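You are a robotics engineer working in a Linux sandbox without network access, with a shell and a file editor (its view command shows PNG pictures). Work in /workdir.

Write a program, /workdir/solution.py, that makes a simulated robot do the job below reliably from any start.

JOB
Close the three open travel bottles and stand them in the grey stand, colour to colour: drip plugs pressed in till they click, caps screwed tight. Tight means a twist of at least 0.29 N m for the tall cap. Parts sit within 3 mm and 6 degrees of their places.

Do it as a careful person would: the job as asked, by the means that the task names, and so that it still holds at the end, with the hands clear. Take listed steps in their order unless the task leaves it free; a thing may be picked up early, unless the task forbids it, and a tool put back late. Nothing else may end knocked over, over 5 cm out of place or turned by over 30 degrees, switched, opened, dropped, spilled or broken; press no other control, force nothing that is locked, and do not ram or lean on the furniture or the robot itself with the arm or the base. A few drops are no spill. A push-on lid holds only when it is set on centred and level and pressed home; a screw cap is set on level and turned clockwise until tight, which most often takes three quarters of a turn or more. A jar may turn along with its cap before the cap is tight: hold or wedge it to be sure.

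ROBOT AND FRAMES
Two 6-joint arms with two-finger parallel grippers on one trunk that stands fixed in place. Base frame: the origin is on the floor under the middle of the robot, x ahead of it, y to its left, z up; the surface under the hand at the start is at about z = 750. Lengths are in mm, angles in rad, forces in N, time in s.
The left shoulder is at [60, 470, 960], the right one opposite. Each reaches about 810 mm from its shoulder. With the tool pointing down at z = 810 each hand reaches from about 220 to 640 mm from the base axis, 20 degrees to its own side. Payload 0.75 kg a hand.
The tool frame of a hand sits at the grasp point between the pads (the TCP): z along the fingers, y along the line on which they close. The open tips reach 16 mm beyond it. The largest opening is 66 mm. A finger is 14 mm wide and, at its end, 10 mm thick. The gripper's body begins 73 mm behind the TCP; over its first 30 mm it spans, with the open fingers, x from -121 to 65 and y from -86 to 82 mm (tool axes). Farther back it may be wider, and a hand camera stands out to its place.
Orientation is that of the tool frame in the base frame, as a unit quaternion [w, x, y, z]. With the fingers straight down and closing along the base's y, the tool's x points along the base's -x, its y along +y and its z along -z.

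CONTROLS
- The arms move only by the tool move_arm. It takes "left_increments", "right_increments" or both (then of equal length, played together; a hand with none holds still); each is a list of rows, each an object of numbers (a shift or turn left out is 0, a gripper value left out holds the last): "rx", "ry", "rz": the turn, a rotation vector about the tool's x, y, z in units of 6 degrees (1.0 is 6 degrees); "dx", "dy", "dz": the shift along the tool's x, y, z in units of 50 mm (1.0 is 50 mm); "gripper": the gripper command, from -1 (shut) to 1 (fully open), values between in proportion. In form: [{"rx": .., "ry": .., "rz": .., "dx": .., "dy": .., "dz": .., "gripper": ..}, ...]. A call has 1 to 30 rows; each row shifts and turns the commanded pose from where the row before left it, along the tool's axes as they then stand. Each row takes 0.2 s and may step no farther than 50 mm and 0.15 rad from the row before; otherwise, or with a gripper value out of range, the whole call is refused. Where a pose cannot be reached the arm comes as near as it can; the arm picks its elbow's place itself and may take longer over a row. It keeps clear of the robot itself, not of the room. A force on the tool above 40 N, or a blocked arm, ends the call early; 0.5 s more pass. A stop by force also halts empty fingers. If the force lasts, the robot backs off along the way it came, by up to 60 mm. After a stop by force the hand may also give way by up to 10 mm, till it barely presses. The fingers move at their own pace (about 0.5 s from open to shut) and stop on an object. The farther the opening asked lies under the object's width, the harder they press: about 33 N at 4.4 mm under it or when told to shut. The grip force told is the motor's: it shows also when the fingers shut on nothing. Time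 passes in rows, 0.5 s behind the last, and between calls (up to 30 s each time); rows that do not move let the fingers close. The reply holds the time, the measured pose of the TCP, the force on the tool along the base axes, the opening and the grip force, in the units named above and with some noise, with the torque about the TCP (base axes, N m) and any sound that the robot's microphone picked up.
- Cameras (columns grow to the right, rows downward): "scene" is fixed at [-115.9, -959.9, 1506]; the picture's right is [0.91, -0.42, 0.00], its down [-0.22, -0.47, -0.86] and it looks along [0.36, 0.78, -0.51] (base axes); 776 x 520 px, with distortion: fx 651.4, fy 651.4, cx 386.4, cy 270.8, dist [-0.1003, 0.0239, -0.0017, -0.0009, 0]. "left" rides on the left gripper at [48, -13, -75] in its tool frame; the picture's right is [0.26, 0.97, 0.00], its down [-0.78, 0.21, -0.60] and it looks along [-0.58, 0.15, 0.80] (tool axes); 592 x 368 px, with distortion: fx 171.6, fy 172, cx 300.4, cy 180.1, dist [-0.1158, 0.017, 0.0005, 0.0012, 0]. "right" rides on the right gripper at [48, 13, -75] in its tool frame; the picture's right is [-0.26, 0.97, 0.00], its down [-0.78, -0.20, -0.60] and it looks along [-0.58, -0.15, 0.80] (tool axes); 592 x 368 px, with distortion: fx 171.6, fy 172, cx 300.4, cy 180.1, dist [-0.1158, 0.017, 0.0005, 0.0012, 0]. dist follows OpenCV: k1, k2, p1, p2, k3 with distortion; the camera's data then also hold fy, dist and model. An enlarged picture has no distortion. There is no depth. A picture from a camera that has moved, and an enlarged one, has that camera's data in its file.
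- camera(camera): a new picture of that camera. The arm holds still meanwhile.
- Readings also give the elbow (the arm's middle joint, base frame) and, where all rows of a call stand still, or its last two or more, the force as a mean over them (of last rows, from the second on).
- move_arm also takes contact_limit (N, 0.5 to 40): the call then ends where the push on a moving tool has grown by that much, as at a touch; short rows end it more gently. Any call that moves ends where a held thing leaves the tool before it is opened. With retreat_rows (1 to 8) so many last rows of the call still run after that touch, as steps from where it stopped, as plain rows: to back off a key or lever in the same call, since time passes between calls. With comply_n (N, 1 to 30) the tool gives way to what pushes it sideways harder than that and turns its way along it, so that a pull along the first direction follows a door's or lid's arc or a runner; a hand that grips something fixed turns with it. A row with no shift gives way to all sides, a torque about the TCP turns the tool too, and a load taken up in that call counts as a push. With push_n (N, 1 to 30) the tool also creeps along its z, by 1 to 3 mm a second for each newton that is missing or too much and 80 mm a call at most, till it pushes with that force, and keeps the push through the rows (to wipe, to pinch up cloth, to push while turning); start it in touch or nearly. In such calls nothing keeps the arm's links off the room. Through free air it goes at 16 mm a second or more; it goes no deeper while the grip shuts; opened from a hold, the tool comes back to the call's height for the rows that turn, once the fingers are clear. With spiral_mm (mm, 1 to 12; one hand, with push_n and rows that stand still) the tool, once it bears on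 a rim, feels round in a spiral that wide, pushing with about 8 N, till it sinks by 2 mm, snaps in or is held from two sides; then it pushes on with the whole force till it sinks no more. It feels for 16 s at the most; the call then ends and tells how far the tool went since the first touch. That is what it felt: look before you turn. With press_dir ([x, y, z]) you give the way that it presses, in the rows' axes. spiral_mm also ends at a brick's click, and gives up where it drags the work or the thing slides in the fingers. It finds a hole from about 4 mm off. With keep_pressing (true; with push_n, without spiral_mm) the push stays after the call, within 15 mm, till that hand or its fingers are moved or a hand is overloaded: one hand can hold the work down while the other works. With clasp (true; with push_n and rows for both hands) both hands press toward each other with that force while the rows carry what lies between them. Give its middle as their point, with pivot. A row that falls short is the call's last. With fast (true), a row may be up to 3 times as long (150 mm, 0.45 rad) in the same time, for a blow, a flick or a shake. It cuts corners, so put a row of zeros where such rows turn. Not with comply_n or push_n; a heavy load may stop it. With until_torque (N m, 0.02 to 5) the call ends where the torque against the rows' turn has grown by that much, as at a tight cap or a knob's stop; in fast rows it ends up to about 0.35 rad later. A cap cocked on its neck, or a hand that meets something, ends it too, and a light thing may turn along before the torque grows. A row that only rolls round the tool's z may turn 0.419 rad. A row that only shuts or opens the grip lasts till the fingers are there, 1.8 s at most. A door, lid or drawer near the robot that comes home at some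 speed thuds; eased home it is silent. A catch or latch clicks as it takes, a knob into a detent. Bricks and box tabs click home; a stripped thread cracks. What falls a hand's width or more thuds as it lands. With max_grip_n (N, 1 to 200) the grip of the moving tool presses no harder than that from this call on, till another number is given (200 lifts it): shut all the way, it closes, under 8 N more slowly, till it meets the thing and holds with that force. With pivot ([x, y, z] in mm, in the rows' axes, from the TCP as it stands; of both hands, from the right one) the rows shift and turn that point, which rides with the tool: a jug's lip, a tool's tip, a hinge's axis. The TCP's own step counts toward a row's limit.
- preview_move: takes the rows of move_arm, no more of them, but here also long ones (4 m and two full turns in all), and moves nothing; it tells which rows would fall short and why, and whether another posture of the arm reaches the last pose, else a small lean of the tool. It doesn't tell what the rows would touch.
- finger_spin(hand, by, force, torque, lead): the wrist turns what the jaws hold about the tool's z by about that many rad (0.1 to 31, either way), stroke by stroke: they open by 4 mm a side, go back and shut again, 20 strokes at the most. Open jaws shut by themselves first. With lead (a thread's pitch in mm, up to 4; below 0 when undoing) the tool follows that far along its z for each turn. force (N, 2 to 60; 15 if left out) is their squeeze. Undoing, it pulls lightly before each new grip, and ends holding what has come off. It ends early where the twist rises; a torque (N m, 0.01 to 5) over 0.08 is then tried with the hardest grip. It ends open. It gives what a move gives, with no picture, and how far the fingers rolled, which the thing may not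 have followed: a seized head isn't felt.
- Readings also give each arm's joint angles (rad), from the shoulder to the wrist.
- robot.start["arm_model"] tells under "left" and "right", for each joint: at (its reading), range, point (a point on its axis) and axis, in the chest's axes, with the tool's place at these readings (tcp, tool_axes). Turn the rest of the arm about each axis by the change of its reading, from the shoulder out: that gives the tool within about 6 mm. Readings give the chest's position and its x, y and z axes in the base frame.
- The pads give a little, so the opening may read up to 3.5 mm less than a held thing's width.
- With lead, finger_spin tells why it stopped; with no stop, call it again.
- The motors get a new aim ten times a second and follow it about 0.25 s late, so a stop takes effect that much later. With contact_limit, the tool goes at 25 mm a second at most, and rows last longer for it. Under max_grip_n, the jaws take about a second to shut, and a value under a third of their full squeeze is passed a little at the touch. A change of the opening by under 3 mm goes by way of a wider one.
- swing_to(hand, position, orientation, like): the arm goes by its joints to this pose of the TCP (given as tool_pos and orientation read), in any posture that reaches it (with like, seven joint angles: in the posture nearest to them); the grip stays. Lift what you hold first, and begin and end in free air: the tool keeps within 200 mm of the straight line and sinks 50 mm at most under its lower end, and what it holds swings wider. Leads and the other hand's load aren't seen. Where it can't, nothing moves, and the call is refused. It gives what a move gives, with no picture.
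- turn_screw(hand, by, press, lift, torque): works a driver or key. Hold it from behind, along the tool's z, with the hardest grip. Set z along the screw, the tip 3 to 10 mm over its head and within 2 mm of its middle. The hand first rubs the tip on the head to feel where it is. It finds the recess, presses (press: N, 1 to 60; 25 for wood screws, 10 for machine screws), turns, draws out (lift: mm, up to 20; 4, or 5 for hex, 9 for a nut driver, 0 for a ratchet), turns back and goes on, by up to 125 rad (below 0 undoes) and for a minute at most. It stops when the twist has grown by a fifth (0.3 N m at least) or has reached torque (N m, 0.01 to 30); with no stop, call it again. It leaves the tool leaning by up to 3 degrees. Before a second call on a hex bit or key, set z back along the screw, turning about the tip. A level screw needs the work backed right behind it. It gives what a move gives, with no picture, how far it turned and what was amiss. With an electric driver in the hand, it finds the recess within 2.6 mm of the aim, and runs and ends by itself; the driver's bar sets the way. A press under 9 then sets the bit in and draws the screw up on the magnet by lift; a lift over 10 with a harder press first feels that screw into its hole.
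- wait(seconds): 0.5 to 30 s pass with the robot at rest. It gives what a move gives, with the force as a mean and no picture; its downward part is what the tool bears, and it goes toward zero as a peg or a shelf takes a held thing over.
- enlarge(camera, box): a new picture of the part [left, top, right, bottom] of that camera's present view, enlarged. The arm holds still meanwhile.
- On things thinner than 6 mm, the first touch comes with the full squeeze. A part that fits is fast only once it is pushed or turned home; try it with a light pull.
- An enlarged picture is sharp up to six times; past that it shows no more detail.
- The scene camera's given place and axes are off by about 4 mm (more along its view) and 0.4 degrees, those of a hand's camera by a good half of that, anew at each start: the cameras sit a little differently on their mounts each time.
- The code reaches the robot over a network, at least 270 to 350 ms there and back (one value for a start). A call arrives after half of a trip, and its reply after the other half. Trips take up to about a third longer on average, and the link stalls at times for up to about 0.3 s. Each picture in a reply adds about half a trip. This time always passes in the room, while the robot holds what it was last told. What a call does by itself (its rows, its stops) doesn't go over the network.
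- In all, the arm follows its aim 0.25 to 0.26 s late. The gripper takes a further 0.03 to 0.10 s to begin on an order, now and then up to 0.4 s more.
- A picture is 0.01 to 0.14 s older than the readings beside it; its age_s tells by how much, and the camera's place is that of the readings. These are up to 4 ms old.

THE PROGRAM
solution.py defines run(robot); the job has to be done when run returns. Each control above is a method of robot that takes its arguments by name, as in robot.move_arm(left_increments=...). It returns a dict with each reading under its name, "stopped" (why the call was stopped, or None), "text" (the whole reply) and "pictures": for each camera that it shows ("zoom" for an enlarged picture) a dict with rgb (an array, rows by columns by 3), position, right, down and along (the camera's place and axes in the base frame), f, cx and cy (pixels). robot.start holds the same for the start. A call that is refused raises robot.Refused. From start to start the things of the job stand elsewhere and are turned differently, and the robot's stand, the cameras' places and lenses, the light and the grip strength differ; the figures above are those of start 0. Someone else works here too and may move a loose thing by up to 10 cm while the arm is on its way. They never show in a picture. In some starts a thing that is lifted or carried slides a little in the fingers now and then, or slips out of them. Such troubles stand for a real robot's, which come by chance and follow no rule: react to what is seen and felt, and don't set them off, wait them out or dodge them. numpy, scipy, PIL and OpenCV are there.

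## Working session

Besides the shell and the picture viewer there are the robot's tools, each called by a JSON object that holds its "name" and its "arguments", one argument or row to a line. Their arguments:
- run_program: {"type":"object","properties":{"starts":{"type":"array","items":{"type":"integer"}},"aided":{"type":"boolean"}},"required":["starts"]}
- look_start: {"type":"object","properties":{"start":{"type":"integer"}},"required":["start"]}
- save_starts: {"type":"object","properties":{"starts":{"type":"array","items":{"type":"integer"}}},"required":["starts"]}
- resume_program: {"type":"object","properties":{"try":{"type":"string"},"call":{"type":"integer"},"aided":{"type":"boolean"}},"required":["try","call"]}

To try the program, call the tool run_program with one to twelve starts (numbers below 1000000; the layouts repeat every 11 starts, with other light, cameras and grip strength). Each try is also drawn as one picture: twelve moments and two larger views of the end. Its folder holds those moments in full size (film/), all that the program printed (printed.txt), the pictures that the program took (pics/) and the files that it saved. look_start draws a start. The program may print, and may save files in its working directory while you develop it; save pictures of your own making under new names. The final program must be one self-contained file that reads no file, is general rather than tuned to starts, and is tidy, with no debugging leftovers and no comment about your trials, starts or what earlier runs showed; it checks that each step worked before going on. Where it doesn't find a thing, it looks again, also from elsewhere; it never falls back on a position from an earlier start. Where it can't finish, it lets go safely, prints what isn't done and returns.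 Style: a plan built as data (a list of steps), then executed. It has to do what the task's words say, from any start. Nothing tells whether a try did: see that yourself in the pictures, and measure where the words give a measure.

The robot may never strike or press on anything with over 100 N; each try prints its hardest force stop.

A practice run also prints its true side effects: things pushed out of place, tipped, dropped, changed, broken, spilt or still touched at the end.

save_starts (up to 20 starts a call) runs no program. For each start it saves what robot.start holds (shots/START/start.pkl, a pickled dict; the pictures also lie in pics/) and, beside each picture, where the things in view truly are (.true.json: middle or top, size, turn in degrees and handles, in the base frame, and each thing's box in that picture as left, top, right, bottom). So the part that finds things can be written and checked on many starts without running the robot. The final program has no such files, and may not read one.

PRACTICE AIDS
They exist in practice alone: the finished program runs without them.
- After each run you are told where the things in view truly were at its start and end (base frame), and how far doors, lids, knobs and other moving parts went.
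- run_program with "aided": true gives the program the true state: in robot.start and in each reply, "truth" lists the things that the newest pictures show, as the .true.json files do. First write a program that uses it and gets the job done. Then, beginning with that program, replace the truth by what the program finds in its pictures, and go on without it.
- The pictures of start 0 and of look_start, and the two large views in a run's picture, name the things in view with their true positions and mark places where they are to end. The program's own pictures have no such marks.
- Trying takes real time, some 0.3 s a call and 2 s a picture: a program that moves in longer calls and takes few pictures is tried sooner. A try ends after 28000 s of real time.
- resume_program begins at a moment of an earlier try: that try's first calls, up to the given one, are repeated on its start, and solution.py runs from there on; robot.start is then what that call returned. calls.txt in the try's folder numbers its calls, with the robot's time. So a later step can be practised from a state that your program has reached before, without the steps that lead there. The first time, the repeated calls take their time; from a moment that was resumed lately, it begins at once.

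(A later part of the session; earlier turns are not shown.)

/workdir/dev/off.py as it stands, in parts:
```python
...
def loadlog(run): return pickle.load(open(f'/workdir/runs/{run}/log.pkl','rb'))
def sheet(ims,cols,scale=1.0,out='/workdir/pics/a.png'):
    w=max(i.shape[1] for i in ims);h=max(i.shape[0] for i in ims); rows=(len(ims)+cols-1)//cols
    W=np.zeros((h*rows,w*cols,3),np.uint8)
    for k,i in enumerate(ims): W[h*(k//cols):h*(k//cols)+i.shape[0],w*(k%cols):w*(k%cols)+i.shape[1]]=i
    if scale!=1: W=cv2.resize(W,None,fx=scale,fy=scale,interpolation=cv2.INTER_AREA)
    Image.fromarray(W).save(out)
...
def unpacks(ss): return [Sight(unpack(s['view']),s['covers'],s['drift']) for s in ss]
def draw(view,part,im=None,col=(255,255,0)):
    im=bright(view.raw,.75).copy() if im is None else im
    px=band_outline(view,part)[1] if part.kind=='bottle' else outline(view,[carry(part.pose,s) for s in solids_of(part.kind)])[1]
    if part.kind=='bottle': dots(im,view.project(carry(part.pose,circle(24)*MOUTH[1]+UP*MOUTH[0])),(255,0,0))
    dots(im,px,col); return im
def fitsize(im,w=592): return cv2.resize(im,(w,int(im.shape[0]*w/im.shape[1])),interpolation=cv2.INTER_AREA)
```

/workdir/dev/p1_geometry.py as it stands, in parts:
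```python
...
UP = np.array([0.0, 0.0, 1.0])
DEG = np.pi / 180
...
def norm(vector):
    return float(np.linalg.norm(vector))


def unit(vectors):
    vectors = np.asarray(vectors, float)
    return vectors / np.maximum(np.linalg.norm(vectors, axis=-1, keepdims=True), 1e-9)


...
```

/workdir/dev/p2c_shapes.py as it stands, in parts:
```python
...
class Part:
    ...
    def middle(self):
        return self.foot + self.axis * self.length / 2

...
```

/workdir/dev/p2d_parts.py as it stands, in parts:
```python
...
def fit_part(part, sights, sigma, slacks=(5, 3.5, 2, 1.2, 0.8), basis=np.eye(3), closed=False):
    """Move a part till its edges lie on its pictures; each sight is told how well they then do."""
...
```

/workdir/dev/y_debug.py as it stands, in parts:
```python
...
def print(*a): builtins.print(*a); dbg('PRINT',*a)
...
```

```bash
cd /workdir/dev && cat p2c_shapes.py p6_grips.py
```

```text
# ---------------------------------------------------------------- shapes of the parts and the hands

# Each part is a stack of convex pieces, given by heights over its foot and radii.
PROFILES = {
    "bottle": (((0, 17.5), (68, 17.5), (78, 11.3)), ((78, 11.3), (92, 11.3))),
    "plug": (((0, 8.4), (1.1, 9.15), (8, 9.15)), ((8, 11.15), (9.5, 11.15)), ((9.5, 6.5), (18.5, 6.5), (23, 2.6))),
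    "cap": (((0, 14.45), (31.3, 14.45), (32.8, 13.15)),),
}
RIMS = {"bottle": (), "plug": ((1, 9.5, 11.15), (2, 23, 2.6)), "cap": ((0, 32.8, 13.15),)}
SEAT_DEPTH = {"bottle": 20.0, "plug": 8.0, "cap": 12.5}
BAND = (39.3, 59.3, 17.55)
MOUTH = (91.2, 11.1)
HOLE_FLOOR_Z = 762.0
SEAT_HEIGHT = {"bottle": 0.0, "plug": 84.0, "cap": 81.0}
THREAD_DEPTH = 3.8


@lru_cache(None)
def solids_of(kind, count=36):
    return [np.concatenate([circle(count) * radius + UP * height for height, radius in piece])
            for piece in PROFILES[kind]]


@dataclass(eq=False)
class Part:
    kind: str
    colour: str
    pose: np.ndarray

    def __str__(self):
        return f"the {self.colour} {self.kind}"

    @property
    def key(self):
        return self.kind, self.colour

    @property
    def length(self):
        return PROFILES[self.kind][-1][-1][0]

    @property
    def foot(self):
        return self.pose[:3, 3]

    @property
    def axis(self):
        return self.pose[:3, 2]

    @property
    def middle(self):
        return self.foot + self.axis * self.length / 2

    @property
    def tilt(self):
        return angle_between(self.axis, UP)

    @property
    def rise(self):
        """How far the foot is above the height that it has in its place."""
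        return self.foot[2] - HOLE_FLOOR_Z - SEAT_HEIGHT[self.kind]

    def points(self):
        return carry(self.pose, np.concatenate(solids_of(self.kind, 12)))

    def moved(self, change):
        return replace(self, pose=change @ self.pose)

    def shifted(self, shift):
        return replace(self, pose=shifted(self.pose, shift))

    def set_on(self, floor):
        return self.shifted(UP * (floor - self.points()[:, 2].min()))

    def stood_up(self):
        return replace(self, pose=upright(self.middle - UP * self.length / 2))

    def turned_over(self):
        return replace(self, pose=self.pose @ frame(rot_y(np.pi), UP * self.length))

    def distance(self, points):
        offset = points - self.foot
        height = offset @ self.axis
        radius = np.sqrt(np.maximum((offset ** 2).sum(1) - height ** 2, 0))
        return np.min([beyond(radius - max(r for _, r in piece),
                              np.maximum(piece[0][0] - height, height - piece[-1][0]))
                       for piece in PROFILES[self.kind]], 0)


def upright(foot):
    return frame(np.eye(3), foot)


def beyond(*excesses):
    """Distance from a box or a cylinder, from how far a point lies beyond each of its bounds."""
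    excesses = np.array(excesses)
    return np.sqrt((np.maximum(excesses, 0) ** 2).sum(0)) + np.minimum(excesses.max(0), 0)


def block(xs, ys, zs):
    return np.array(list(itertools.product(xs, ys, zs)), float)


def skin_of(corners, spacing):
    """Points all over the surface of a convex solid."""
    hull = ConvexHull(corners)
    points = [corners]
    for a, b, c in corners[hull.simplices]:
        count = int(max(norm(b - a), norm(c - a), norm(c - b)) / spacing * 2) + 1
        points.append([a + (b - a) * i / count + (c - a) * j / count
                       for i in range(count + 1) for j in range(count + 1 - i)])
    points = np.concatenate(points)
    first = np.unique(np.round(points / spacing), axis=0, return_index=True)[1]
    return np.r_[corners, points[first]]


@lru_cache(None)
class Hand:
    """The shape of a gripper at one opening, in the tool's frame."""

    FINGER = ((TIP_Z, 5.2, 2.5), (-20, 17.5, 18), (-50, 26, 28), (-73, 26, 36))
    CAMERA_BOX = ((-102, -88), (-121, -103), (-114, -118), (-72, -140), (-30, -140), (-30, -100))

    def __init__(self, side, opening):
        eye_y = -13 if side == "left" else 13
        fingers = [np.array([[TIP_X + x * breadth, way * (opening / 2 + y), z]
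                             for z, breadth, thickness in self.FINGER
                             for x in (-1, 1) for y in (0, thickness)]) for way in (-1, 1)]
        body = [block((-32, 32), (-84, 82), (-73, -110)),
                np.r_[circle(8) * 14 + [52, eye_y, -76], circle(8) * 14 + [52, eye_y, -90],
                      [[52, eye_y, -68]], block([30], (eye_y - 8, eye_y + 8), (-80, -105))],
                np.array([[x, y, z] for x, z in self.CAMERA_BOX for y in (-26, 26)], float),
                np.r_[circle(8) * 35 - UP * 110, circle(8) * 35 - UP * 225]]
        self.faces = [np.unique(ConvexHull(piece).equations.round(4), axis=0) for piece in fingers + body]
        self.skin = np.concatenate([skin_of(piece, 8.0) for piece in fingers]
                                   + [skin_of(piece, 14.0) for piece in body])

    def distance(self, pose, points):
        local = carry(inverse(pose), points)
        return np.min([(local @ face[:, :3].T + face[:, 3]).max(1) for face in self.faces], 0)


# ---------------------------------------------------------------- the room

class Room:
    """What is known to stand on the table. Boxes are given along and across the stand."""

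    BOARD = ((-220, 200), (-160, 90), BOARD_Z)
    BOXES = (BOARD, ((-95, 95), (-31, 31), STAND_Z), ((-104, 104), (-40, 40), 767.0),
             ((-1000, -400), (-400, 150), 875.0), ((400, 1000), (-400, 150), 790.0))
    RING_HOLDERS = ((-136, 5), (-183, -34), (-183, 46))
    LEAFLET_GAP, LEAFLET_SLOPE = 228.0, 0.35

    def __init__(self, stand):
        self.stand = stand
        self.parts = {}
        self.surveyed = False
        self.leaflet_gap = self.LEAFLET_GAP

    def note(self, part):
        self.parts[part.key] = part
        self.leaflet_gap = max(self.leaflet_gap, 35 - self.stand.local(part.middle)[1])

    def forget(self, part):
        self.parts.pop(part.key, None)

    @contextmanager
    def without(self, part):
        self.forget(part)
        try:
            yield
        finally:
            self.note(part)

    def level_at(self, point):
        along, sideways, _ = self.stand.local(point)
        (a0, a1), (s0, s1), top = self.BOARD
        return top if a0 < along < a1 and s0 < sideways < s1 else TABLE_Z

    def is_flat(self, point, radius):
        return len({self.level_at(point + way * radius) for way in circle(8)}) == 1

    def is_loose(self, part):
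        along, sideways, _ = self.stand.local(part.middle)
        return abs(along) > 95 or abs(sideways) > 31

    def seat(self, kind, colour):
        """A part as it sits when it has been put in its place."""
        foot = np.r_[self.stand.hole(colour)[:2], HOLE_FLOOR_Z]
        bottle = self.parts.get(("bottle", colour))
        if kind != "bottle" and bottle is not None and not self.is_loose(bottle):
            foot[:2] = bottle.middle[:2]
        return Part(kind, colour, upright(foot + UP * SEAT_HEIGHT[kind]))

    def is_in_line(self, part):
        """Whether a part stands upright over its hole."""
        return norm((part.foot - self.stand.hole(part.colour))[:2]) < 6.5 and part.tilt < 6 * DEG

    def is_seated(self, part):
        return self.is_in_line(part) and -7 < part.rise < (2.5 if part.kind == "plug" else 4.5)

    def is_closed(self, colour):
        return any(part.colour == colour and part.kind != "bottle" and not self.is_loose(part)
                   for part in self.parts.values())

    def fixed_clearance(self, points):
        """The least distance of the points from the furniture, counted up to 25 mm."""
        along, sideways, _ = self.stand.local(points).T
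        z = points[:, 2]
        floor = TABLE_Z if self.surveyed else 860.0
        least = min(25.0, z.min() - floor, (self.leaflet_gap + self.LEAFLET_SLOPE * (z - TABLE_Z) + sideways).min())
        for (a0, a1), (s0, s1), top in self.BOXES:
            low = z < top + 25
            if low.any():
                a, s = along[low], sideways[low]
                least = min(least, beyond(np.maximum(a0 - a, a - a1), np.maximum(s0 - s, s - s1), z[low] - top).min())
        low = z < 780
        for a, s in self.RING_HOLDERS if low.any() else ():
            least = min(least, beyond(np.hypot(along[low] - a, sideways[low] - s) - 13, z[low] - 766).min())
        return least

    def gaps(self, points):
        """The distances of the points from the parts near them."""
        gaps = {}
        for part in self.parts.values():
            near = points[(abs(points - part.middle) < part.length / 2 + 30).all(1)]
            if len(near):
                gaps[part] = part.distance(near).min()
        return gaps

    def clearance(self, points):
        return min([self.fixed_clearance(points), *self.gaps(points).values()])


# ---------------------------------------------------------------- choosing grips

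LEAST_GAP = 4.0
LIFT = {"bottle": 42.0, "plug": 34.0, "cap": 42.0}
SLANTS = {"bottle": (0, 15, 30, 45, 55, 64, 72), "plug": (0, 15, 30, 42, 52, 62, 72, 81, 90, 105, 117, 135, 155),
          "cap": (0, 15, 30, 45, 60, 75, 90, 110, 135, 160)}
STROKE_STEP = 15 * DEG


@dataclass(eq=False)
class Grip:
    """A hold on a part: the tool's slant to the part's axis and its pose in the part's frame."""
    slant: float
    pose: np.ndarray
    opening: float
    width: float

    def on(self, part, turn):
        """The tool's pose when this grip is taken from a side, counted from the lower side."""
        axes = rot_z(bearing(part.axis)) @ rot_y(part.tilt) if part.tilt > 0.2 else turn_onto(UP, part.axis)
        return frame(axes @ rot_z(turn), part.foot) @ self.pose


def grip_at(height, bite, slant, opening, width, flipped=False):
    axes = hand_axes(0, slant, np.pi * flipped)
    return Grip(slant, frame(axes, UP * height - axes @ [TIP_X, 0, TIP_Z - bite]), opening, width)


@lru_cache(None)
def grips_for(kind):
    """A plug is pinched by its nozzle, clear of the flange, or else across the flange."""
    grips = []
    for degrees, flipped in list(itertools.product(SLANTS[kind], (False, True))):
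        slant = degrees * DEG
        if kind == "bottle":
            measures = (56, 8 + 5 * np.sin(slant), slant, 52, 34)
        elif kind == "cap":
            measures = (21, 8, slant, 46, 27.6)
        elif degrees <= 90:
            bite = 4 if degrees < 60 else 3
            height = 10.7 + bite * np.cos(slant) + 7.3 * np.sin(slant) + 0.24 * max(0, degrees - 78)
            measures = (height, bite, slant, 28, 11.4)
        else:
            measures = (8.8, 5, slant, 38, 21)
        if degrees or not flipped:
            grips.append(grip_at(*measures, flipped))
    return grips


HOLDING_GRIPS = (grip_at(42, 13, 74 * DEG, 50, 34), grip_at(38, 13, 68 * DEG, 50, 34))
TURNING_GRIPS = tuple(grip_at(23, 7, slant * DEG, 44, 27.6) for slant in (0, 10, 20, 30, 40))


def backed_off(tool, part):
    """The pose from which the open fingers close in on a part, and to which they return."""
    depth = TIP_Z - carry(inverse(tool), part.points())[:, 2].min()
    return shifted(tool, UP * 8 - tool[:3, 2] * (depth + 12))


def aligned(tool, part, target):
    """The tool's pose that takes a part along to a target's place and axis with the least turn."""
    turn = turn_onto(part.axis, target.axis)
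    return frame(turn @ tool[:3, :3], target.middle + turn @ (tool[:3, 3] - part.middle))


def strain(path):
    """How awkward postures are: a stretched elbow, a straight wrist, a hand rolled far."""
    _, _, elbow, swivel, wrist, roll = abs(np.array(path)).T
    return (2 * max(0, 0.9 - elbow.min()) + 4 * max(0, 0.45 - wrist.min())
            + 0.2 * swivel.max() ** 2 + 0.07 * roll.max() ** 2)


@dataclass(eq=False)
class Reach:
    """One arm's grip on a part in one pose, the pose above it, and the loose parts in its way."""
    arm: Arm
    grip: Grip
    part: Part
    tool: np.ndarray
    above: np.ndarray
    cost: float
    points: np.ndarray = None
    blockers: tuple = ()


@dataclass(eq=False)
class Move:
    """Two reaches that belong together: both ends of a carry, or the holding and the turning hand."""
    first: Reach
    second: Reach
    cost: float
    sweep: float = 0.0

    @property
    def blockers(self):
        return self.first.blockers + self.second.blockers


@lru_cache(None)
def hands_gap(side, holding, turning, steps):
    """The room between the two hands on one bottle, with one turned by so many steps from the other."""
    other = SIDES[1 - SIDES.index(side)]
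    tool = frame(rot_z(steps * STROKE_STEP), UP * (SEAT_HEIGHT["cap"] - THREAD_DEPTH)) @ turning.pose
    return Hand(side, 36).distance(holding.pose, carry(tool, Hand(other, turning.opening).skin)).min()


class Planner:
    """Works out which arm takes a part by which grip, and where a part can be put down meanwhile."""

    BLOCKER_COST, STOPOVER_COST, FAILURE_COST = 5.0, 2.0, 0.3

    def __init__(self, mover):
        self.mover, self.arms, self.room = mover, mover.arms, mover.room
        self.failures = Counter()

    def reach(self, arm, grip, part, turn, lift=0.0):
        """A reach, not yet checked for room, if the arm can close in, back off and lift."""
        tool = grip.on(part, turn)
        if tool[2, 2] > (-0.2 if self.room.is_loose(part) else 0.05) or abs(tool[2, 1]) > 0.45:
            return None
        path, poses = [], [shifted(tool, UP * lift)] * (lift > 0) + [backed_off(tool, part), tool]
        for pose in poses:
            path.append(arm.true.solve(pose, 0.3))
            if path[-1] is None:
                return None
        wrist = np.array(path)[:, 4]
        if abs(np.diff(path, axis=0)).max() > 0.9 or (wrist.min() < 0.13 and wrist.max() > -0.13):
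            return None
        return Reach(arm, grip, part, tool, poses[0], strain(path) + 2 * tool[2, 1] ** 2
                     + self.FAILURE_COST * self.failures[arm, grip, part.key])

    def has_room(self, reach, poses):
        """Add what the things around cost to a reach; the fingertips may all but touch the table."""
        skin = Hand(reach.arm.side, reach.grip.opening).skin
        reach.points = np.concatenate([carry(pose, skin) for pose in poses])
        tips = np.tile(skin[:, 2] > TIP_Z - 10, len(poses))
        if self.room.fixed_clearance(reach.points + np.outer(tips, UP * 5)) < LEAST_GAP:
            return False
        gaps = self.room.gaps(reach.points + np.outer(tips, UP * 3))
        reach.blockers = tuple(part for part, space in gaps.items() if space < LEAST_GAP)
        reach.cost += self.BLOCKER_COST * len(reach.blockers) + sum(
            (12 - space) / 8 for space in gaps.values() if LEAST_GAP <= space < 12)
        return all(map(self.room.is_loose, reach.blockers))

    def reaches(self, part, grips=None):
        """The best reach for a part in its pose, for each arm and grip that has one."""
        best = {}
        for key in itertools.product(self.arms.values(), grips or grips_for(part.kind)):
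            found = [self.reach(*key, part, turn, LIFT[part.kind]) for turn in np.arange(24) * STROKE_STEP]
            for reach in sorted(filter(None, found), key=lambda reach: reach.cost):
                if key in best and reach.cost >= best[key].cost:
                    break
                back = backed_off(reach.tool, part)
                poses = [reach.above, reach.tool, blend(reach.tool, back, 0.5), back]
                if self.has_room(reach, poses) and (key not in best or reach.cost < best[key].cost):
                    best[key] = reach
        return best

    def link(self, here, there):
        """The cheapest move with one grip for both ends and a way between them, or None."""
        moves = [Move(here[key], there[key], here[key].cost + there[key].cost + (key[1].slant / 1.1) ** 2)
                 for key in here if key in there]
        for move in sorted(moves, key=lambda move: move.cost)[:8]:
            arm, load = move.first.arm, move.first.part.moved(inverse(move.first.tool))
            ends = [arm.solve(reach.above) for reach in (move.first, move.second)]
            if move.blockers or self.mover.route(arm, *ends, move.first.grip.width, load, alone=True) is not None:
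                return move
        return None

    def free_spots(self, part, keep_clear=np.zeros((0, 3))):
        """Level spots away from other things, handy for the arms and not far from the part."""
        room, rated = self.room, []
        low = keep_clear[keep_clear[:, 2] < BOARD_Z + part.length + 25]
        for along, sideways in itertools.product(range(-260, 261, 20), range(-190, 131, 20)):
            spot = room.stand.centre + rot_z(room.stand.heading) @ [along, sideways, 0]
            spot[2] = room.level_at(spot)
            space = min([90] + [norm((other.middle - spot)[:2]) for other in room.parts.values()])
            if (space > 55 and spot[0] > 300 and room.is_flat(spot, 24)
                    and room.fixed_clearance(spot + circle(12) * 30 + UP * 12) > 5
                    and not (np.linalg.norm((low - spot)[:, :2], axis=1) < 34).any()):
                stretch = min(arm.distance_to(spot) for arm in self.arms.values())
                rated.append((norm(spot - part.middle) / 400 + max(0, stretch - 480) / 50 - space / 60, spot))
        spots = []
        for _, spot in sorted(rated, key=lambda pair: pair[0]):
            if all(norm(spot - other) > 70 for other in spots):
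                spots.append(spot)
        return spots

    def stopovers(self, part, spots):
        """Poses in which a part could be left on free spots: standing, or lying with its top toward an arm."""
        for spot in spots[:5] if part.kind != "plug" or part.tilt < 100 * DEG else ():
            yield resting(*part.key, spot, spot[2])
        for turn, spot in itertools.product((180, 130, 230, 80, 280), spots[:3]) if part.tilt > 45 * DEG else ():
            heading = min(self.arms.values(), key=lambda arm: arm.distance_to(spot)).heading_to(spot)
            yield resting(*part.key, spot, spot[2], LYING_TILT[part.kind], heading + turn * DEG)

    def toward_seat(self, part):
        """The move that takes a part to its seat, or to a spot from which that is easier."""
        with self.room.without(part):
            here = self.reaches(part)
            there = self.reaches(self.room.seat(*part.key), [g for g in grips_for(part.kind) if g.slant < 1.6])
            best = self.link(here, there)
            least = best.cost if best else np.inf
            for stop in self.stopovers(part, self.free_spots(part)) if least > 4 else ():
                via = self.reaches(stop)
                first = self.link(here, via)
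                second = first and self.link(via, there)
                if second and first.cost + second.cost + self.STOPOVER_COST < least:
                    best, least = first, first.cost + second.cost + self.STOPOVER_COST
                    if second.cost < 3 and first.second.cost < 1.5:
                        break
        if best is None:
            raise Setback(f"no grip brings {part} to its place")
        return best

    def regrip(self, part):
        """The easiest reach from above for a part where it is."""
        with self.room.without(part):
            found = self.reaches(part, [grip for grip in grips_for(part.kind) if grip.slant < 1]).values()
        if not any(not reach.blockers for reach in found):
            raise Setback(f"no grip reaches {part}")
        return min((reach for reach in found if not reach.blockers), key=lambda reach: reach.cost + reach.grip.slant)

    def aside(self, part, keep_clear):
        """A move that takes a part out of the way of the points."""
        with self.room.without(part):
            here, moves = self.reaches(part), []
            for stop in self.stopovers(part, self.free_spots(part, keep_clear)):
                moves += filter(None, [self.link(here, self.reaches(stop))])
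                if len(moves) > 2:
                    break
        if not moves:
            raise Setback(f"{part} is in the way and cannot be moved")
        return min(moves, key=lambda move: move.cost)

    def around(self, arm, grip, part):
        """The reaches with room for a grip on a standing part, by their number of steps round it."""
        with self.room.without(part):
            found = {k: self.reach(arm, grip, part, k * STROKE_STEP) for k in range(24)}
            return {k: reach for k, reach in found.items()
                    if reach and self.has_room(reach, [reach.above, blend(reach.above, reach.tool, 0.5), reach.tool])}

    def screwing(self, bottle, cap):
        """One hand's hold on the bottle and the other's clockwise stroke on the cap."""
        moves = []
        for holder in self.arms.values():
            worker = self.mover.other(holder)
            holds = [item for grip in HOLDING_GRIPS for item in self.around(holder, grip, bottle.stood_up()).items()]
            for turns in (self.around(worker, grip, cap.stood_up()) for grip in TURNING_GRIPS):
                for (side, hold), start in itertools.product(holds, turns):
                    stroke, space = [], 18.0
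                    while len(stroke) < 7 and (start - len(stroke)) % 24 in turns:
                        turn = turns[(start - len(stroke)) % 24]
                        space = min(space, hands_gap(holder.side, hold.grip, turn.grip, (start - len(stroke) - side) % 24))
                        stroke.append(turn)
                        if len(stroke) > 2 and space > 7:
                            sweep = (len(stroke) - 1) * STROKE_STEP
                            cost = hold.cost + max(t.cost for t in stroke) + turn.grip.slant * 2 + 2 / sweep - space / 7
                            moves.append((Move(hold, stroke[0], cost, sweep), stroke[:]))
        for move, stroke in sorted(moves, key=lambda pair: pair[0].cost):
            holder, worker = move.first.arm, move.second.arm
            path, held = [worker.solve(turn.tool) for turn in stroke], holder.solve(move.first.tool)
            if steady(path, 0.6) and all(gap_to_arm(body_points(worker, q, 44), holder, held, 36) > 6 for q in path):
                return move
        raise Setback(f"the two hands find no room together at {bottle}")
```

```bash
cd /workdir/dev && cat y_debug.py off.py e4.py; grep -n "swing_to" ../runs/013_start0/calls.txt | cut -c1-260 | tail -22; ls ../runs/013_start5/pics | sed -n '1,400p' | grep "^21[0-9]\|^46[0-9]\|^48[0-9]"
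```

```text
import pickle, time, traceback, functools, builtins
np.set_printoptions(suppress=True,precision=1,linewidth=250)
LOG=[]; G={}; _F=open('debug.txt','w')
def dbg(*a): builtins.print(f"[{G['robot'].n} {G['robot'].t:.0f}]",*a,file=_F,flush=True)
def print(*a): builtins.print(*a); dbg('PRINT',*a)
_init=View.__init__
def _vi(self,picture):
    _init(self,picture); self.raw=picture['rgb']; self.call=G['robot'].n
View.__init__=_vi
def pack(view):
    return dict(jpg=cv2.imencode('.jpg',np.ascontiguousarray(view.raw),[1,95,cv2.IMWRITE_JPEG_SAMPLING_FACTOR,cv2.IMWRITE_JPEG_SAMPLING_FACTOR_444])[1],focal=view.focal,middle=view.middle,dist=view.dist,told=view.told,pose=view.pose,tool=view.tool,call=view.call)
def packs(sights): return [dict(view=pack(s.view),covers=s.covers,drift=s.drift) for s in sights]
def save(): pickle.dump(LOG,open('log.pkl','wb'))
class Spy:
    def __init__(s,r): s.r=r; s.start=r.start; s.Refused=r.Refused; s.n=0; s.t=0; s.truth=r.start.get('truth',[])
    def note(s,r):
        s.t=r.get('time',s.t)
        if r.get('pictures') and r.get('truth'): s.truth=r['truth']; to_true(np.zeros(3))
        if r.get('heard') or r.get('stopped'): dbg('   >>',r.get('heard') or '',r.get('stopped') or '')
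    def __getattr__(s,k):
        f=getattr(s.r,k)
        def g(**kw):
            s.n+=1; r=f(**kw); s.note(r); return r
        return g
def truth_of(part):
    ts=[t for t in G['robot'].truth if (part.colour+'-banded' if part.kind=='bottle' else 'drip plug' if part.kind=='plug' else 'tall cap') in t['name']]
    return min(ts,key=lambda t:norm(t['centre']-to_true(part.middle))) if ts else None
def to_true(p):
    t=[t for t in G['robot'].truth if t['name']=='bottle stand']
    if t and 'stand' not in G: G['stand']=np.array(t[0]['centre'][:2]+[STAND_Z],float)
    if 'stand' not in G or G.get('job') is None or G['job'].room is None: return p
    return G['stand']+rot_z(np.pi/2)@G['job'].room.stand.local(p)
def versus(part):
    t=truth_of(part); s=f'{part} at {part.middle} tilt {part.tilt/DEG:.1f} az {bearing(part.axis)/DEG:.0f}'
    return s if t is None else s+f" | err {to_true(part.middle)-t['centre']} tilt {t['tilt']} yaw {t['yaw']:.0f}"
def pk(p): return None if p is None else (p.kind,p.colour,p.pose)
def around(owner,name):
    def deco(f):
        old=getattr(owner,name); setattr(owner,name,lambda *a,**k:f(old,*a,**k))
    return deco
_rec=recognise
def recognise(kinds,colour,spot,floor,sights):
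    part,score=_rec(kinds,colour,spot,floor,sights)
    dbg(f'  rec {spot} {score:.2f} n={len(sights)}',versus(part))
    LOG.append(dict(tag='rec',kinds=kinds,colour=colour,spot=spot,floor=floor,sights=packs(sights),pose=part.pose,kind=part.kind,score=score,truth=truth_of(part),mid=to_true(part.middle)))
    return part,score
@around(Eyes,'overview')
def _(old,self):
    o=old(self); LOG.append(dict(tag='overview',sights=packs([s for s,a in o]),stand=(self.room.stand.centre,self.room.stand.heading),parts=[pk(p) for p in self.room.parts.values()])); return o
@around(Eyes,'search')
def _(old,self,wanted):
    wanted=list(wanted); dbg('SEARCH',wanted if len(wanted)<9 else 'all'); old(self,wanted)
    for k in wanted: dbg('   found',versus(self.room.parts[k]) if k in self.room.parts else f'NOT {k}')
@around(Eyes,'calibrate')
def _(old,self,arm):
    old(self,arm)
    dbg(arm.side,'n',len(arm.sightings),'zero',arm.true.zero*1000,'mount',gap(arm.told_mount,arm.mount)[:3],'err',np.array([norm(carry(arm.true.pose(j)@arm.mount@inverse(p),c)-c) for j,p,c,w in arm.sightings]))
@around(Eyes,'fit_from')
def _(old,self,arm,part,*a,**k):
    seen,sight=old(self,arm,part,*a,**k)
    dbg(f'  fit {arm.side[0]} {sight.share:.2f}',f'NONE {versus(part)}' if seen is None else f'd {seen.middle-part.middle} {versus(seen)}')
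    LOG.append(dict(tag='fit',side=arm.side,sight=packs([sight])[0],prior=pk(part),seen=pk(seen),share=sight.share,truth=truth_of(seen or part),mid=to_true((seen or part).middle),width=arm.width))
    return seen,sight
_fp=fit_part
def fit_part(part,sights,*a,**k):
    r=_fp(part,sights,*a,**k); G.setdefault('fits',[]).append(sights[0].share); G['sight']=sights[0]; return r
@around(Eyes,'check_load')
def _(old,self,arm):
    before=arm.load; G['fits']=[]; old(self,arm); v=G['sight'].view
    dbg(f'  load {max(G["fits"]):.2f}/{len(G["fits"])} dfoot {arm.load.foot-before.foot} dtilt {angle_between(arm.load.axis,before.axis)/DEG:.1f} w {arm.width}',versus(arm.load.moved(v.tool)))
    LOG.append(dict(tag='load',side=arm.side,sight=packs([G['sight']])[0],prior=pk(before.moved(v.tool)),seen=pk(arm.load.moved(v.tool)),share=max(G['fits']),truth=truth_of(arm.load.moved(v.tool)),mid=to_true(arm.load.moved(v.tool).middle),width=arm.width))
@around(Eyes,'find_seat')
def _(old,self,arm,*a):
    s=old(self,arm,*a); dbg('  seat',s.foot,'stand',self.room.stand.centre[:2],round(self.room.stand.heading/DEG,1)); return s
@around(Arm,'follow')
def _(old,self,path,learn=0.5,push=0.0):
    try: return old(self,path,learn,push)
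    finally:
        e=gap(self.true.pose(path[-1]),self.pose); r=self.reply; o='left' if self.side=='right' else 'right'
        LOG.append(dict(tag='follow',side=self.side,call=G['robot'].n,target=path[-1],joints=self.joints,aim=self.aim,way=self.way.copy(),trim=self.trim,n=len(path),learn=learn,push=push,err=e))
        if G.get('verbose'): dbg(f'      go {self.side[0]} n{len(path)} z {self.pose[2,3]:.1f} e {e[:3]} {e[3:]/DEG} F {self.force}'+(f' push {push} M {self.moment[2]:.2f} other {r[o+"_moment"][2]:.2f} Fo {r[o+"_wrist_force"]}' if push else ''))
@around(Arm,'shut')
def _(old,self):
    old(self); dbg('    shut',self.side[0],self.width,self.reply[self.side+'_gripper_force'])
for _n in ('close_in','line_up','sink','press','screw','let_go','put_down'):
    @around(Handler,_n)
    def _(old,self,*a,_n=_n):
        v=G.get('verbose'); G['verbose']=True; dbg('  go ',_n)
        try:
            r=old(self,*a)
            if _n=='screw': dbg('   screw ->',round(r/DEG))
            if _n in('line_up','sink','press'): dbg('  ',_n,'-> rise',round(a[0].carried.rise,1),'F',a[0].force,'off',(a[0].carried.foot-carry(a[1],a[0].load.foot))[:2] if len(a)>1 else '')
            return r
        finally: G['verbose']=v
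for _n in ('toward_seat','aside','screwing'):
    @around(Planner,_n)
    def _(old,self,*a,_n=_n):
        m=old(self,*a); f,s=m.first,m.second
        dbg(f"PLAN {_n} {f.part} {f.arm.side} g{f.grip.slant/DEG:.0f}{'f' if f.grip.pose[1,1]<0 else ''} lean {np.arccos(-f.tool[2,2])/DEG:.0f} hd {bearing(f.tool[:3,2])/DEG:.0f} c {f.cost:.1f}+{s.cost:.1f} to {s.part.foot} g{s.grip.slant/DEG:.0f} sweep {m.sweep/DEG:.0f}",[str(b) for b in m.blockers]); return m
@around(Job,'attempt')
def _(old,self,step):
    G['job']=self; dbg('STEP',step); r=old(self,step); save(); return r
_run=run
def run(robot):
    robot=G['robot']=Spy(robot)
    try: _run(robot)
    except Exception: print(traceback.format_exc())
    finally: save()
import glob,pickle,json,time,sys
for _f in sorted(glob.glob('/workdir/dev/p[0-9]*.py')): exec(compile(open(_f).read(),_f,'exec'))
from PIL import Image
np.set_printoptions(suppress=True,precision=2,linewidth=200)
def mkview(d):
    T=d['told']; pic=dict(rgb=d['rgb'],f=d['focal'][0],fy=d['focal'][1],cx=d['middle'][0],cy=d['middle'][1],dist=d['dist'],position=T[:3,3],right=T[:3,0],down=T[:3,1],along=T[:3,2])
    v=View(pic); v.pose=d['pose']; v.tool=d['tool']; v.raw=d['rgb']; v.d=d; return v
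def loadlog(run): return pickle.load(open(f'/workdir/runs/{run}/log.pkl','rb'))
def sheet(ims,cols,scale=1.0,out='/workdir/pics/a.png'):
    w=max(i.shape[1] for i in ims);h=max(i.shape[0] for i in ims); rows=(len(ims)+cols-1)//cols
    W=np.zeros((h*rows,w*cols,3),np.uint8)
    for k,i in enumerate(ims): W[h*(k//cols):h*(k//cols)+i.shape[0],w*(k%cols):w*(k%cols)+i.shape[1]]=i
    if scale!=1: W=cv2.resize(W,None,fx=scale,fy=scale,interpolation=cv2.INTER_AREA)
    Image.fromarray(W).save(out)
def dots(im,px,col=(255,255,0),r=1):
    for p in np.reshape(px,(-1,2)):
        if np.isfinite(p).all() and abs(p).max()<5000: cv2.circle(im,(int(p[0]*8),int(p[1]*8)),int(r*8),col,-1,cv2.LINE_AA,3)
def bright(im,g=0.55): return (255*(im/255.)**g).astype(np.uint8)
def unpack(d):
    d=dict(d); d['rgb']=cv2.imdecode(d['jpg'],1); return mkview(d)
def unpacks(ss): return [Sight(unpack(s['view']),s['covers'],s['drift']) for s in ss]
def draw(view,part,im=None,col=(255,255,0)):
    im=bright(view.raw,.75).copy() if im is None else im
    px=band_outline(view,part)[1] if part.kind=='bottle' else outline(view,[carry(part.pose,s) for s in solids_of(part.kind)])[1]
    if part.kind=='bottle': dots(im,view.project(carry(part.pose,circle(24)*MOUTH[1]+UP*MOUTH[0])),(255,0,0))
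    dots(im,px,col); return im
def fitsize(im,w=592): return cv2.resize(im,(w,int(im.shape[0]*w/im.shape[1])),interpolation=cv2.INTER_AREA)
from off import *
def samples(runs=('011_start0','011_start1','011_start5'),kinds=('plug','cap')):
    out=[]
    for run in runs:
        for e in loadlog(run):
            if e['tag'] in('fit','load') and e['seen'] and e['seen'][0] in kinds and e['truth']:
                seen=Part(*e['seen']); err=e['mid']-e['truth']['centre']
                if norm(err)>9: continue
                e['true']=seen.middle-err; e['run']=run; out.append(e)
    return out
def refit(e,start='seen'):
    s=unpacks([e['sight']])[0]; p=Part(*e[start]); 
    if e['tag']=='load':
        if p.tilt>6*DEG and e['truth']['tilt']<3: p=Part(p.kind,p.colour,upright(e['true']-UP*p.length/2))
        f=fit_part(p,[s],[2.5,1,2.5,0.03,0.08,0.03],basis=s.view.tool[:3,:3])
    else: f=fit_part(p,[s],[4,4,3,.05,.05,.15],closed=p.foot[2]>800)
    return f,s
if __name__=='__main__':
    R={}
    for e in samples():
        f,s=refit(e); old=Part(*e['seen']); d=unit(f.middle-s.view.eye)
        key=(f.kind,e['tag'],'high' if f.foot[2]>800 else 'low')
        R.setdefault(key,[]).append([e['share'],s.share,(old.middle-e['true'])@d,(f.middle-e['true'])@d,norm(np.cross(old.middle-e['true'],d)),norm(np.cross(f.middle-e['true'],d)),abs(old.tilt/DEG-e['truth']['tilt']),abs(f.tilt/DEG-e['truth']['tilt']),norm(f.middle-s.view.eye),s.view.scale(f.middle)])
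    for k,v in sorted(R.items()):
        v=np.array(v); print(k,len(v),'\n  med',np.median(v,0),'\n  std',v.std(0),'min share',v[:,1].min().round(2))
1:1 2.0 s swing_to
2:2 4.2 s swing_to
19:19 38.7 s swing_to
21:21 42.0 s swing_to
25:25 48.5 s swing_to
27:27 52.2 s swing_to
51:51 113.8 s swing_to
53:53 116.9 s swing_to
57:57 123.4 s swing_to
59:59 127.2 s swing_to
232:232 404.4 s swing_to
251:251 444.2 s swing_to
280:280 501.5 s swing_to
318:318 563.8 s swing_to
320:320 569.0 s swing_to
398:398 696.3 s swing_to
507:507 861.1 s swing_to
596:596 1002.1 s swing_to
741:741 1216.3 s swing_to
824:824 1350.0 s swing_to
213_zoom.json
213_zoom.png
214_left.json
214_left.png
215_right.json
215_right.png
216_zoom.json
216_zoom.png
460_right.json
460_right.png
461_zoom.json
461_zoom.png
462_zoom.json
462_zoom.png
463_zoom.json
463_zoom.png
464_zoom.json
464_zoom.png
465_zoom.json
465_zoom.png
466_zoom.json
466_zoom.png
467_zoom.json
467_zoom.png
480_zoom.json
480_zoom.png
482_zoom.json
482_zoom.png
```

```bash
cd /workdir/dev && cat > f1.py <<'E'
from off import *
run=sys.argv[1]; calls=[int(c) for c in sys.argv[2:]]
L=loadlog(run); ims=[]
for e in L:
    if e['tag'] in('fit','load') and e['sight']['view']['call'] in calls:
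        s=unpacks([e['sight']])[0]; v=s.view
        im=draw(v,Part(*e['prior']),col=(255,0,0))
        if e['seen']: draw(v,Part(*e['seen']),im)
        for h in s.covers:
            cv2.polylines(im,[np.int32(h).reshape(-1,1,2)],True,(0,255,255),1)
        cv2.putText(im,f"{v.call} {e['share']:.2f}",(5,20),0,0.7,(255,255,255),2)
        ims.append(fitsize(im))
sheet(ims,2)
E
python3 f1.py 013_start5 218 230 314 465 482 168; grep -n "def hull_of" -A8 p2b_outline.py
```

```text
5:def hull_of(view, points, pose=None):
6-    """The corners of a convex solid's outline: their places, their pixels, the sides' normals."""
7-    pixels = view.project(points, pose)
8-    order = cv2.convexHull(np.float32(pixels), returnPoints=False)[:, 0]
9-    points, pixels = points[order], pixels[order]
10-    sides = np.roll(pixels, -1, 0) - pixels
11-    return points, pixels, unit(sides[:, ::-1] * [1, -1])
12-
13-Traceback (most recent call last):
  File "/workdir/dev/f1.py", line 10, in <module>
    cv2.polylines(im,[np.int32(h).reshape(-1,1,2)],True,(0,255,255),1)
                      ~~~~~~~~^^^
ValueError: setting an array element with a sequence. The requested array has an inhomogeneous shape after 2 dimensions. The detected shape was (3, 6) + inhomogeneous part.
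```

View /workdir/pics/a.png

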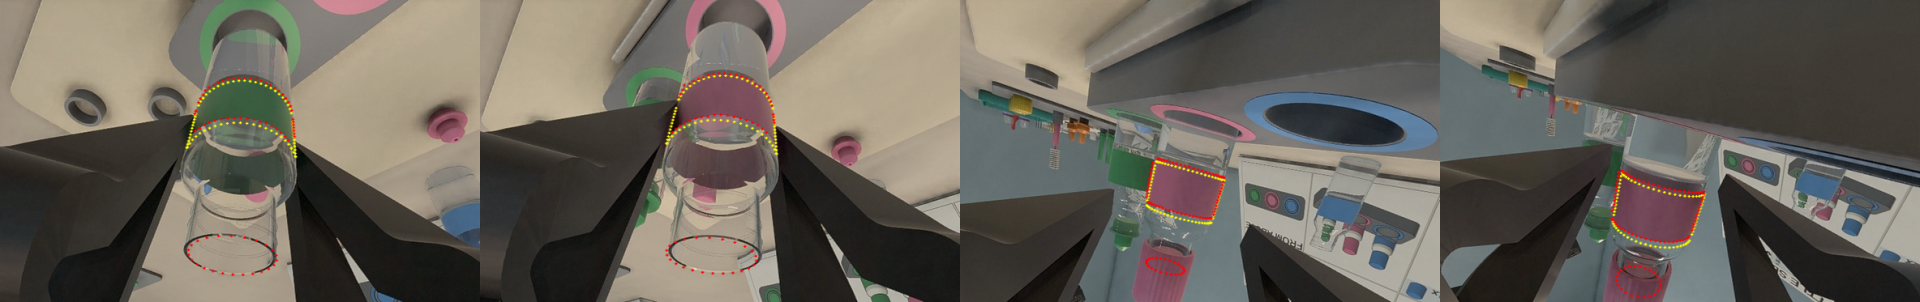

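```bash
cd /workdir/dev && sed -i 's/np.int32(h)/np.int32(h[1])/' f1.py && python3 f1.py 013_start5 218 230 314 465 482 168
```

```text
Traceback (most recent call last):
  File "/workdir/dev/f1.py", line 11, in <module>
    cv2.putText(im,f"{v.call} {e['share']:.2f}",(5,20),0,0.7,(255,255,255),2)
                      ^^^^^^
AttributeError: 'View' object has no attribute 'call'. Did you mean: 'scale'?
```

View /workdir/pics/a.png

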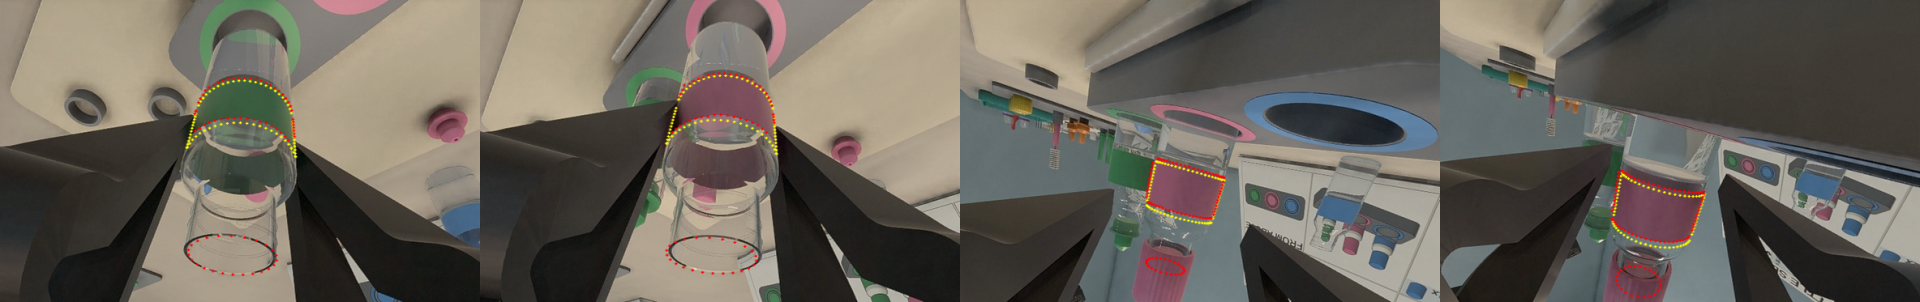

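```bash
cd /workdir/dev && sed -i "s/{v.call}/{v.d['call']}/" f1.py && python3 f1.py 013_start5 218 230 314 465 482 168 && echo ok
```

```text
ok
```

View /workdir/pics/a.png

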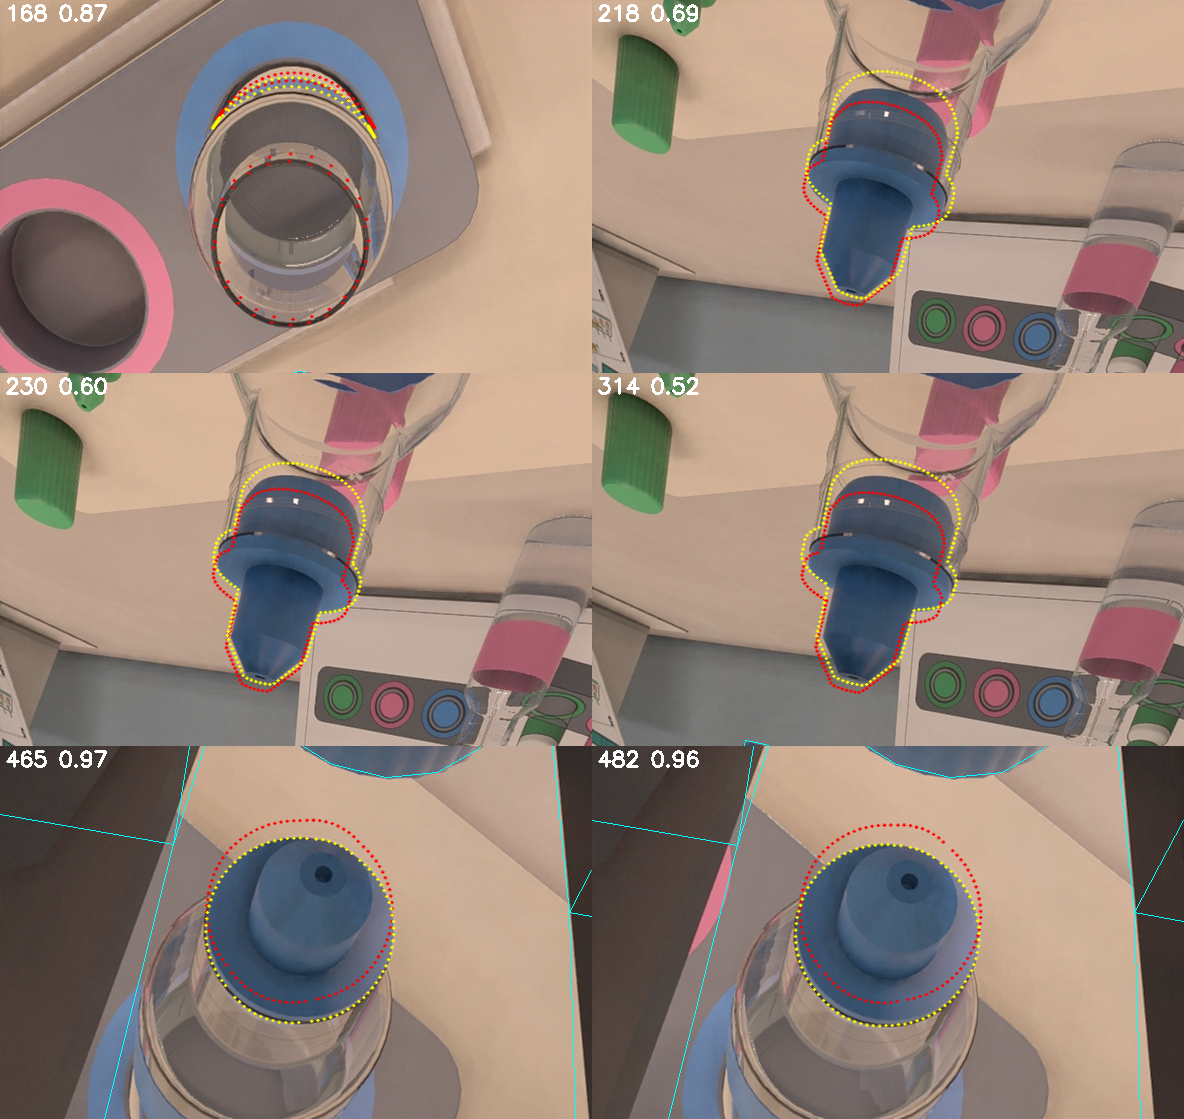

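```bash
cd /workdir/dev && cat > f2.py <<'E'
from off import *
rows=[]
for run in sys.argv[1:]:
    L=[e for e in loadlog(run) if e['tag'] in('fit','load')]
    for a,b in zip(L,L[1:]):
        if a['tag']=='load' and b['tag']=='fit' and b['sight']['view']['call']==a['sight']['view']['call']+1 and b['seen'] and b['truth'] and a['truth']:
            s=unpacks([b['sight']])[0]; prior=Part(*b['prior']); seen=Part(*b['seen'])
            true=seen.middle-(b['mid']-b['truth']['centre']); lerr=a['mid']-a['truth']['centre']
            if prior.kind=='plug': true[2]=857.5
            f=fit_part(prior,[s],[4,4,4,.01,.01,.15],closed=prior.kind=='plug')
            d=unit(f.middle-s.view.eye)
            rel=lambda p:(p-true-lerr)
            h=unit(d*[1,1,0])
            out=[]
            for sxy,sz,ss in ((1.5,.7,.7),(1.5,.7,1.2)):
                W=np.diag(1/np.array([sxy,sxy,sz])**2); t=-(d@W@(f.middle-prior.middle))/(d@W@d+1/ss**2); out.append(rel(f.middle+t*d)@h)
            print(run[-6:],b['sight']['view']['call'],prior.kind,f"el {np.arcsin(-d[2])/DEG:.0f} dist {norm(f.middle-s.view.eye):.0f} sh {b['share']:.2f} {s.share:.2f} loadz {lerr[2]:.1f} freez {f.middle[2]-true[2]:.1f} | along: old {rel(seen.middle)@h:.1f} free {rel(f.middle)@h:.1f} fused {out[0]:.1f} {out[1]:.1f} | across {rel(f.middle)@np.cross(UP,h):.1f}")
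E
python3 f2.py 013_start0 013_start1 013_start5
```

```text
start0 171 bottle el 73 dist 164 sh 0.91 0.91 loadz -0.0 freez -0.2 | along: old -0.2 free -0.1 fused -0.2 -0.2 | across -0.4
start0 304 plug el 64 dist 121 sh 0.92 1.00 loadz -0.4 freez 2.5 | along: old -0.1 free -1.7 fused -1.1 -0.8 | across -0.3
start0 457 bottle el 72 dist 168 sh 0.93 0.94 loadz 0.0 freez 0.0 | along: old -0.1 free -0.1 fused -0.1 -0.1 | across 1.6
start0 488 plug el 77 dist 133 sh 0.98 1.00 loadz 0.0 freez 1.6 | along: old -0.8 free -1.3 fused -1.1 -1.0 | across 0.6
start0 691 bottle el 73 dist 166 sh 0.93 0.92 loadz -0.2 freez -0.1 | along: old -0.7 free -0.6 fused -0.7 -0.7 | across 0.0
start0 727 plug el 82 dist 127 sh 1.00 1.00 loadz -0.6 freez 1.2 | along: old 0.1 free -0.1 fused -0.0 0.0 | across 0.2
start1 170 bottle el 81 dist 181 sh 1.00 0.97 loadz -0.4 freez -0.5 | along: old -0.7 free -0.7 fused -0.7 -0.8 | across -0.7
start1 209 plug el 56 dist 118 sh 0.84 1.00 loadz -0.0 freez 2.5 | along: old -0.6 free -2.6 fused -1.9 -1.5 | across 0.2
start1 377 bottle el 73 dist 173 sh 0.95 0.93 loadz 0.4 freez -0.2 | along: old 0.1 free 0.1 fused 0.1 0.1 | across -0.2
start1 412 plug el 82 dist 135 sh 0.98 1.00 loadz 0.0 freez 2.1 | along: old -0.6 free -1.0 fused -0.8 -0.7 | across 0.7
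start1 577 bottle el 61 dist 171 sh 0.52 0.52 loadz -1.4 freez 0.4 | along: old -0.4 free -0.7 fused -0.6 -0.6 | across -0.9
start1 608 plug el 58 dist 118 sh 0.86 0.97 loadz -0.2 freez 2.1 | along: old -0.8 free -2.2 fused -1.6 -1.3 | across -0.4
start5 168 bottle el 81 dist 175 sh 0.87 0.86 loadz -0.7 freez -0.9 | along: old 0.1 free 0.2 fused 0.1 0.0 | across -0.5
start5 218 plug el 18 dist 97 sh 0.69 0.96 loadz -2.2 freez -1.6 | along: old -7.4 free -0.6 fused -1.0 -1.4 | across -0.2
start5 230 plug el 17 dist 97 sh 0.60 0.99 loadz -1.6 freez -1.7 | along: old -5.9 free -0.0 fused -0.4 -0.9 | across -0.6
start5 242 plug el 17 dist 97 sh 0.56 0.99 loadz -2.0 freez -1.8 | along: old -7.9 free -0.3 fused -0.7 -1.2 | across -0.4
start5 264 plug el 17 dist 96 sh 0.73 0.97 loadz -2.1 freez -1.5 | along: old -3.0 free 1.2 fused 0.9 0.6 | across -0.2
start5 281 plug el 17 dist 96 sh 0.60 0.99 loadz -1.8 freez -1.8 | along: old -7.0 free 0.6 fused 0.2 -0.2 | across -0.7
start5 302 plug el 12 dist 99 sh 0.57 0.99 loadz -1.8 freez -1.7 | along: old -6.5 free 0.3 fused 0.1 -0.3 | across -0.3
start5 314 plug el 15 dist 97 sh 0.52 0.95 loadz -1.4 freez -1.8 | along: old -7.2 free 0.3 fused 0.0 -0.3 | across -0.7
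start5 331 plug el 17 dist 97 sh 0.65 1.00 loadz -1.5 freez -1.8 | along: old -6.3 free 1.2 fused 0.9 0.5 | across -0.6
start5 353 plug el 17 dist 96 sh 0.58 1.00 loadz -1.5 freez -1.8 | along: old -7.1 free 0.5 fused 0.2 -0.2 | across -0.9
start5 465 plug el 66 dist 118 sh 0.97 1.00 loadz -0.1 freez 1.5 | along: old 0.1 free -0.7 fused -0.3 -0.1 | across 0.6
start5 482 plug el 66 dist 120 sh 0.96 1.00 loadz -0.1 freez 1.7 | along: old -0.7 free -1.6 fused -1.2 -1.0 | across -0.7
start5 499 plug el 66 dist 121 sh 0.93 1.00 loadz -0.9 freez 1.4 | along: old -0.5 free -1.3 fused -1.0 -0.8 | across 0.0
start5 666 bottle el 81 dist 175 sh 0.94 0.94 loadz -0.9 freez -0.4 | along: old 0.0 free 0.1 fused 0.0 0.0 | across -0.5
start5 698 plug el 74 dist 121 sh 0.98 1.00 loadz -0.8 freez 1.6 | along: old -0.2 free -0.8 fused -0.5 -0.4 | across -0.2
start5 958 bottle el 59 dist 170 sh 1.00 1.00 loadz -0.6 freez 0.5 | along: old -0.3 free -0.5 fused -0.4 -0.3 | across -0.1
start5 1001 plug el 56 dist 118 sh 0.86 1.00 loadz -0.3 freez 2.4 | along: old -0.8 free -2.8 fused -2.1 -1.6 | across -0.1
```

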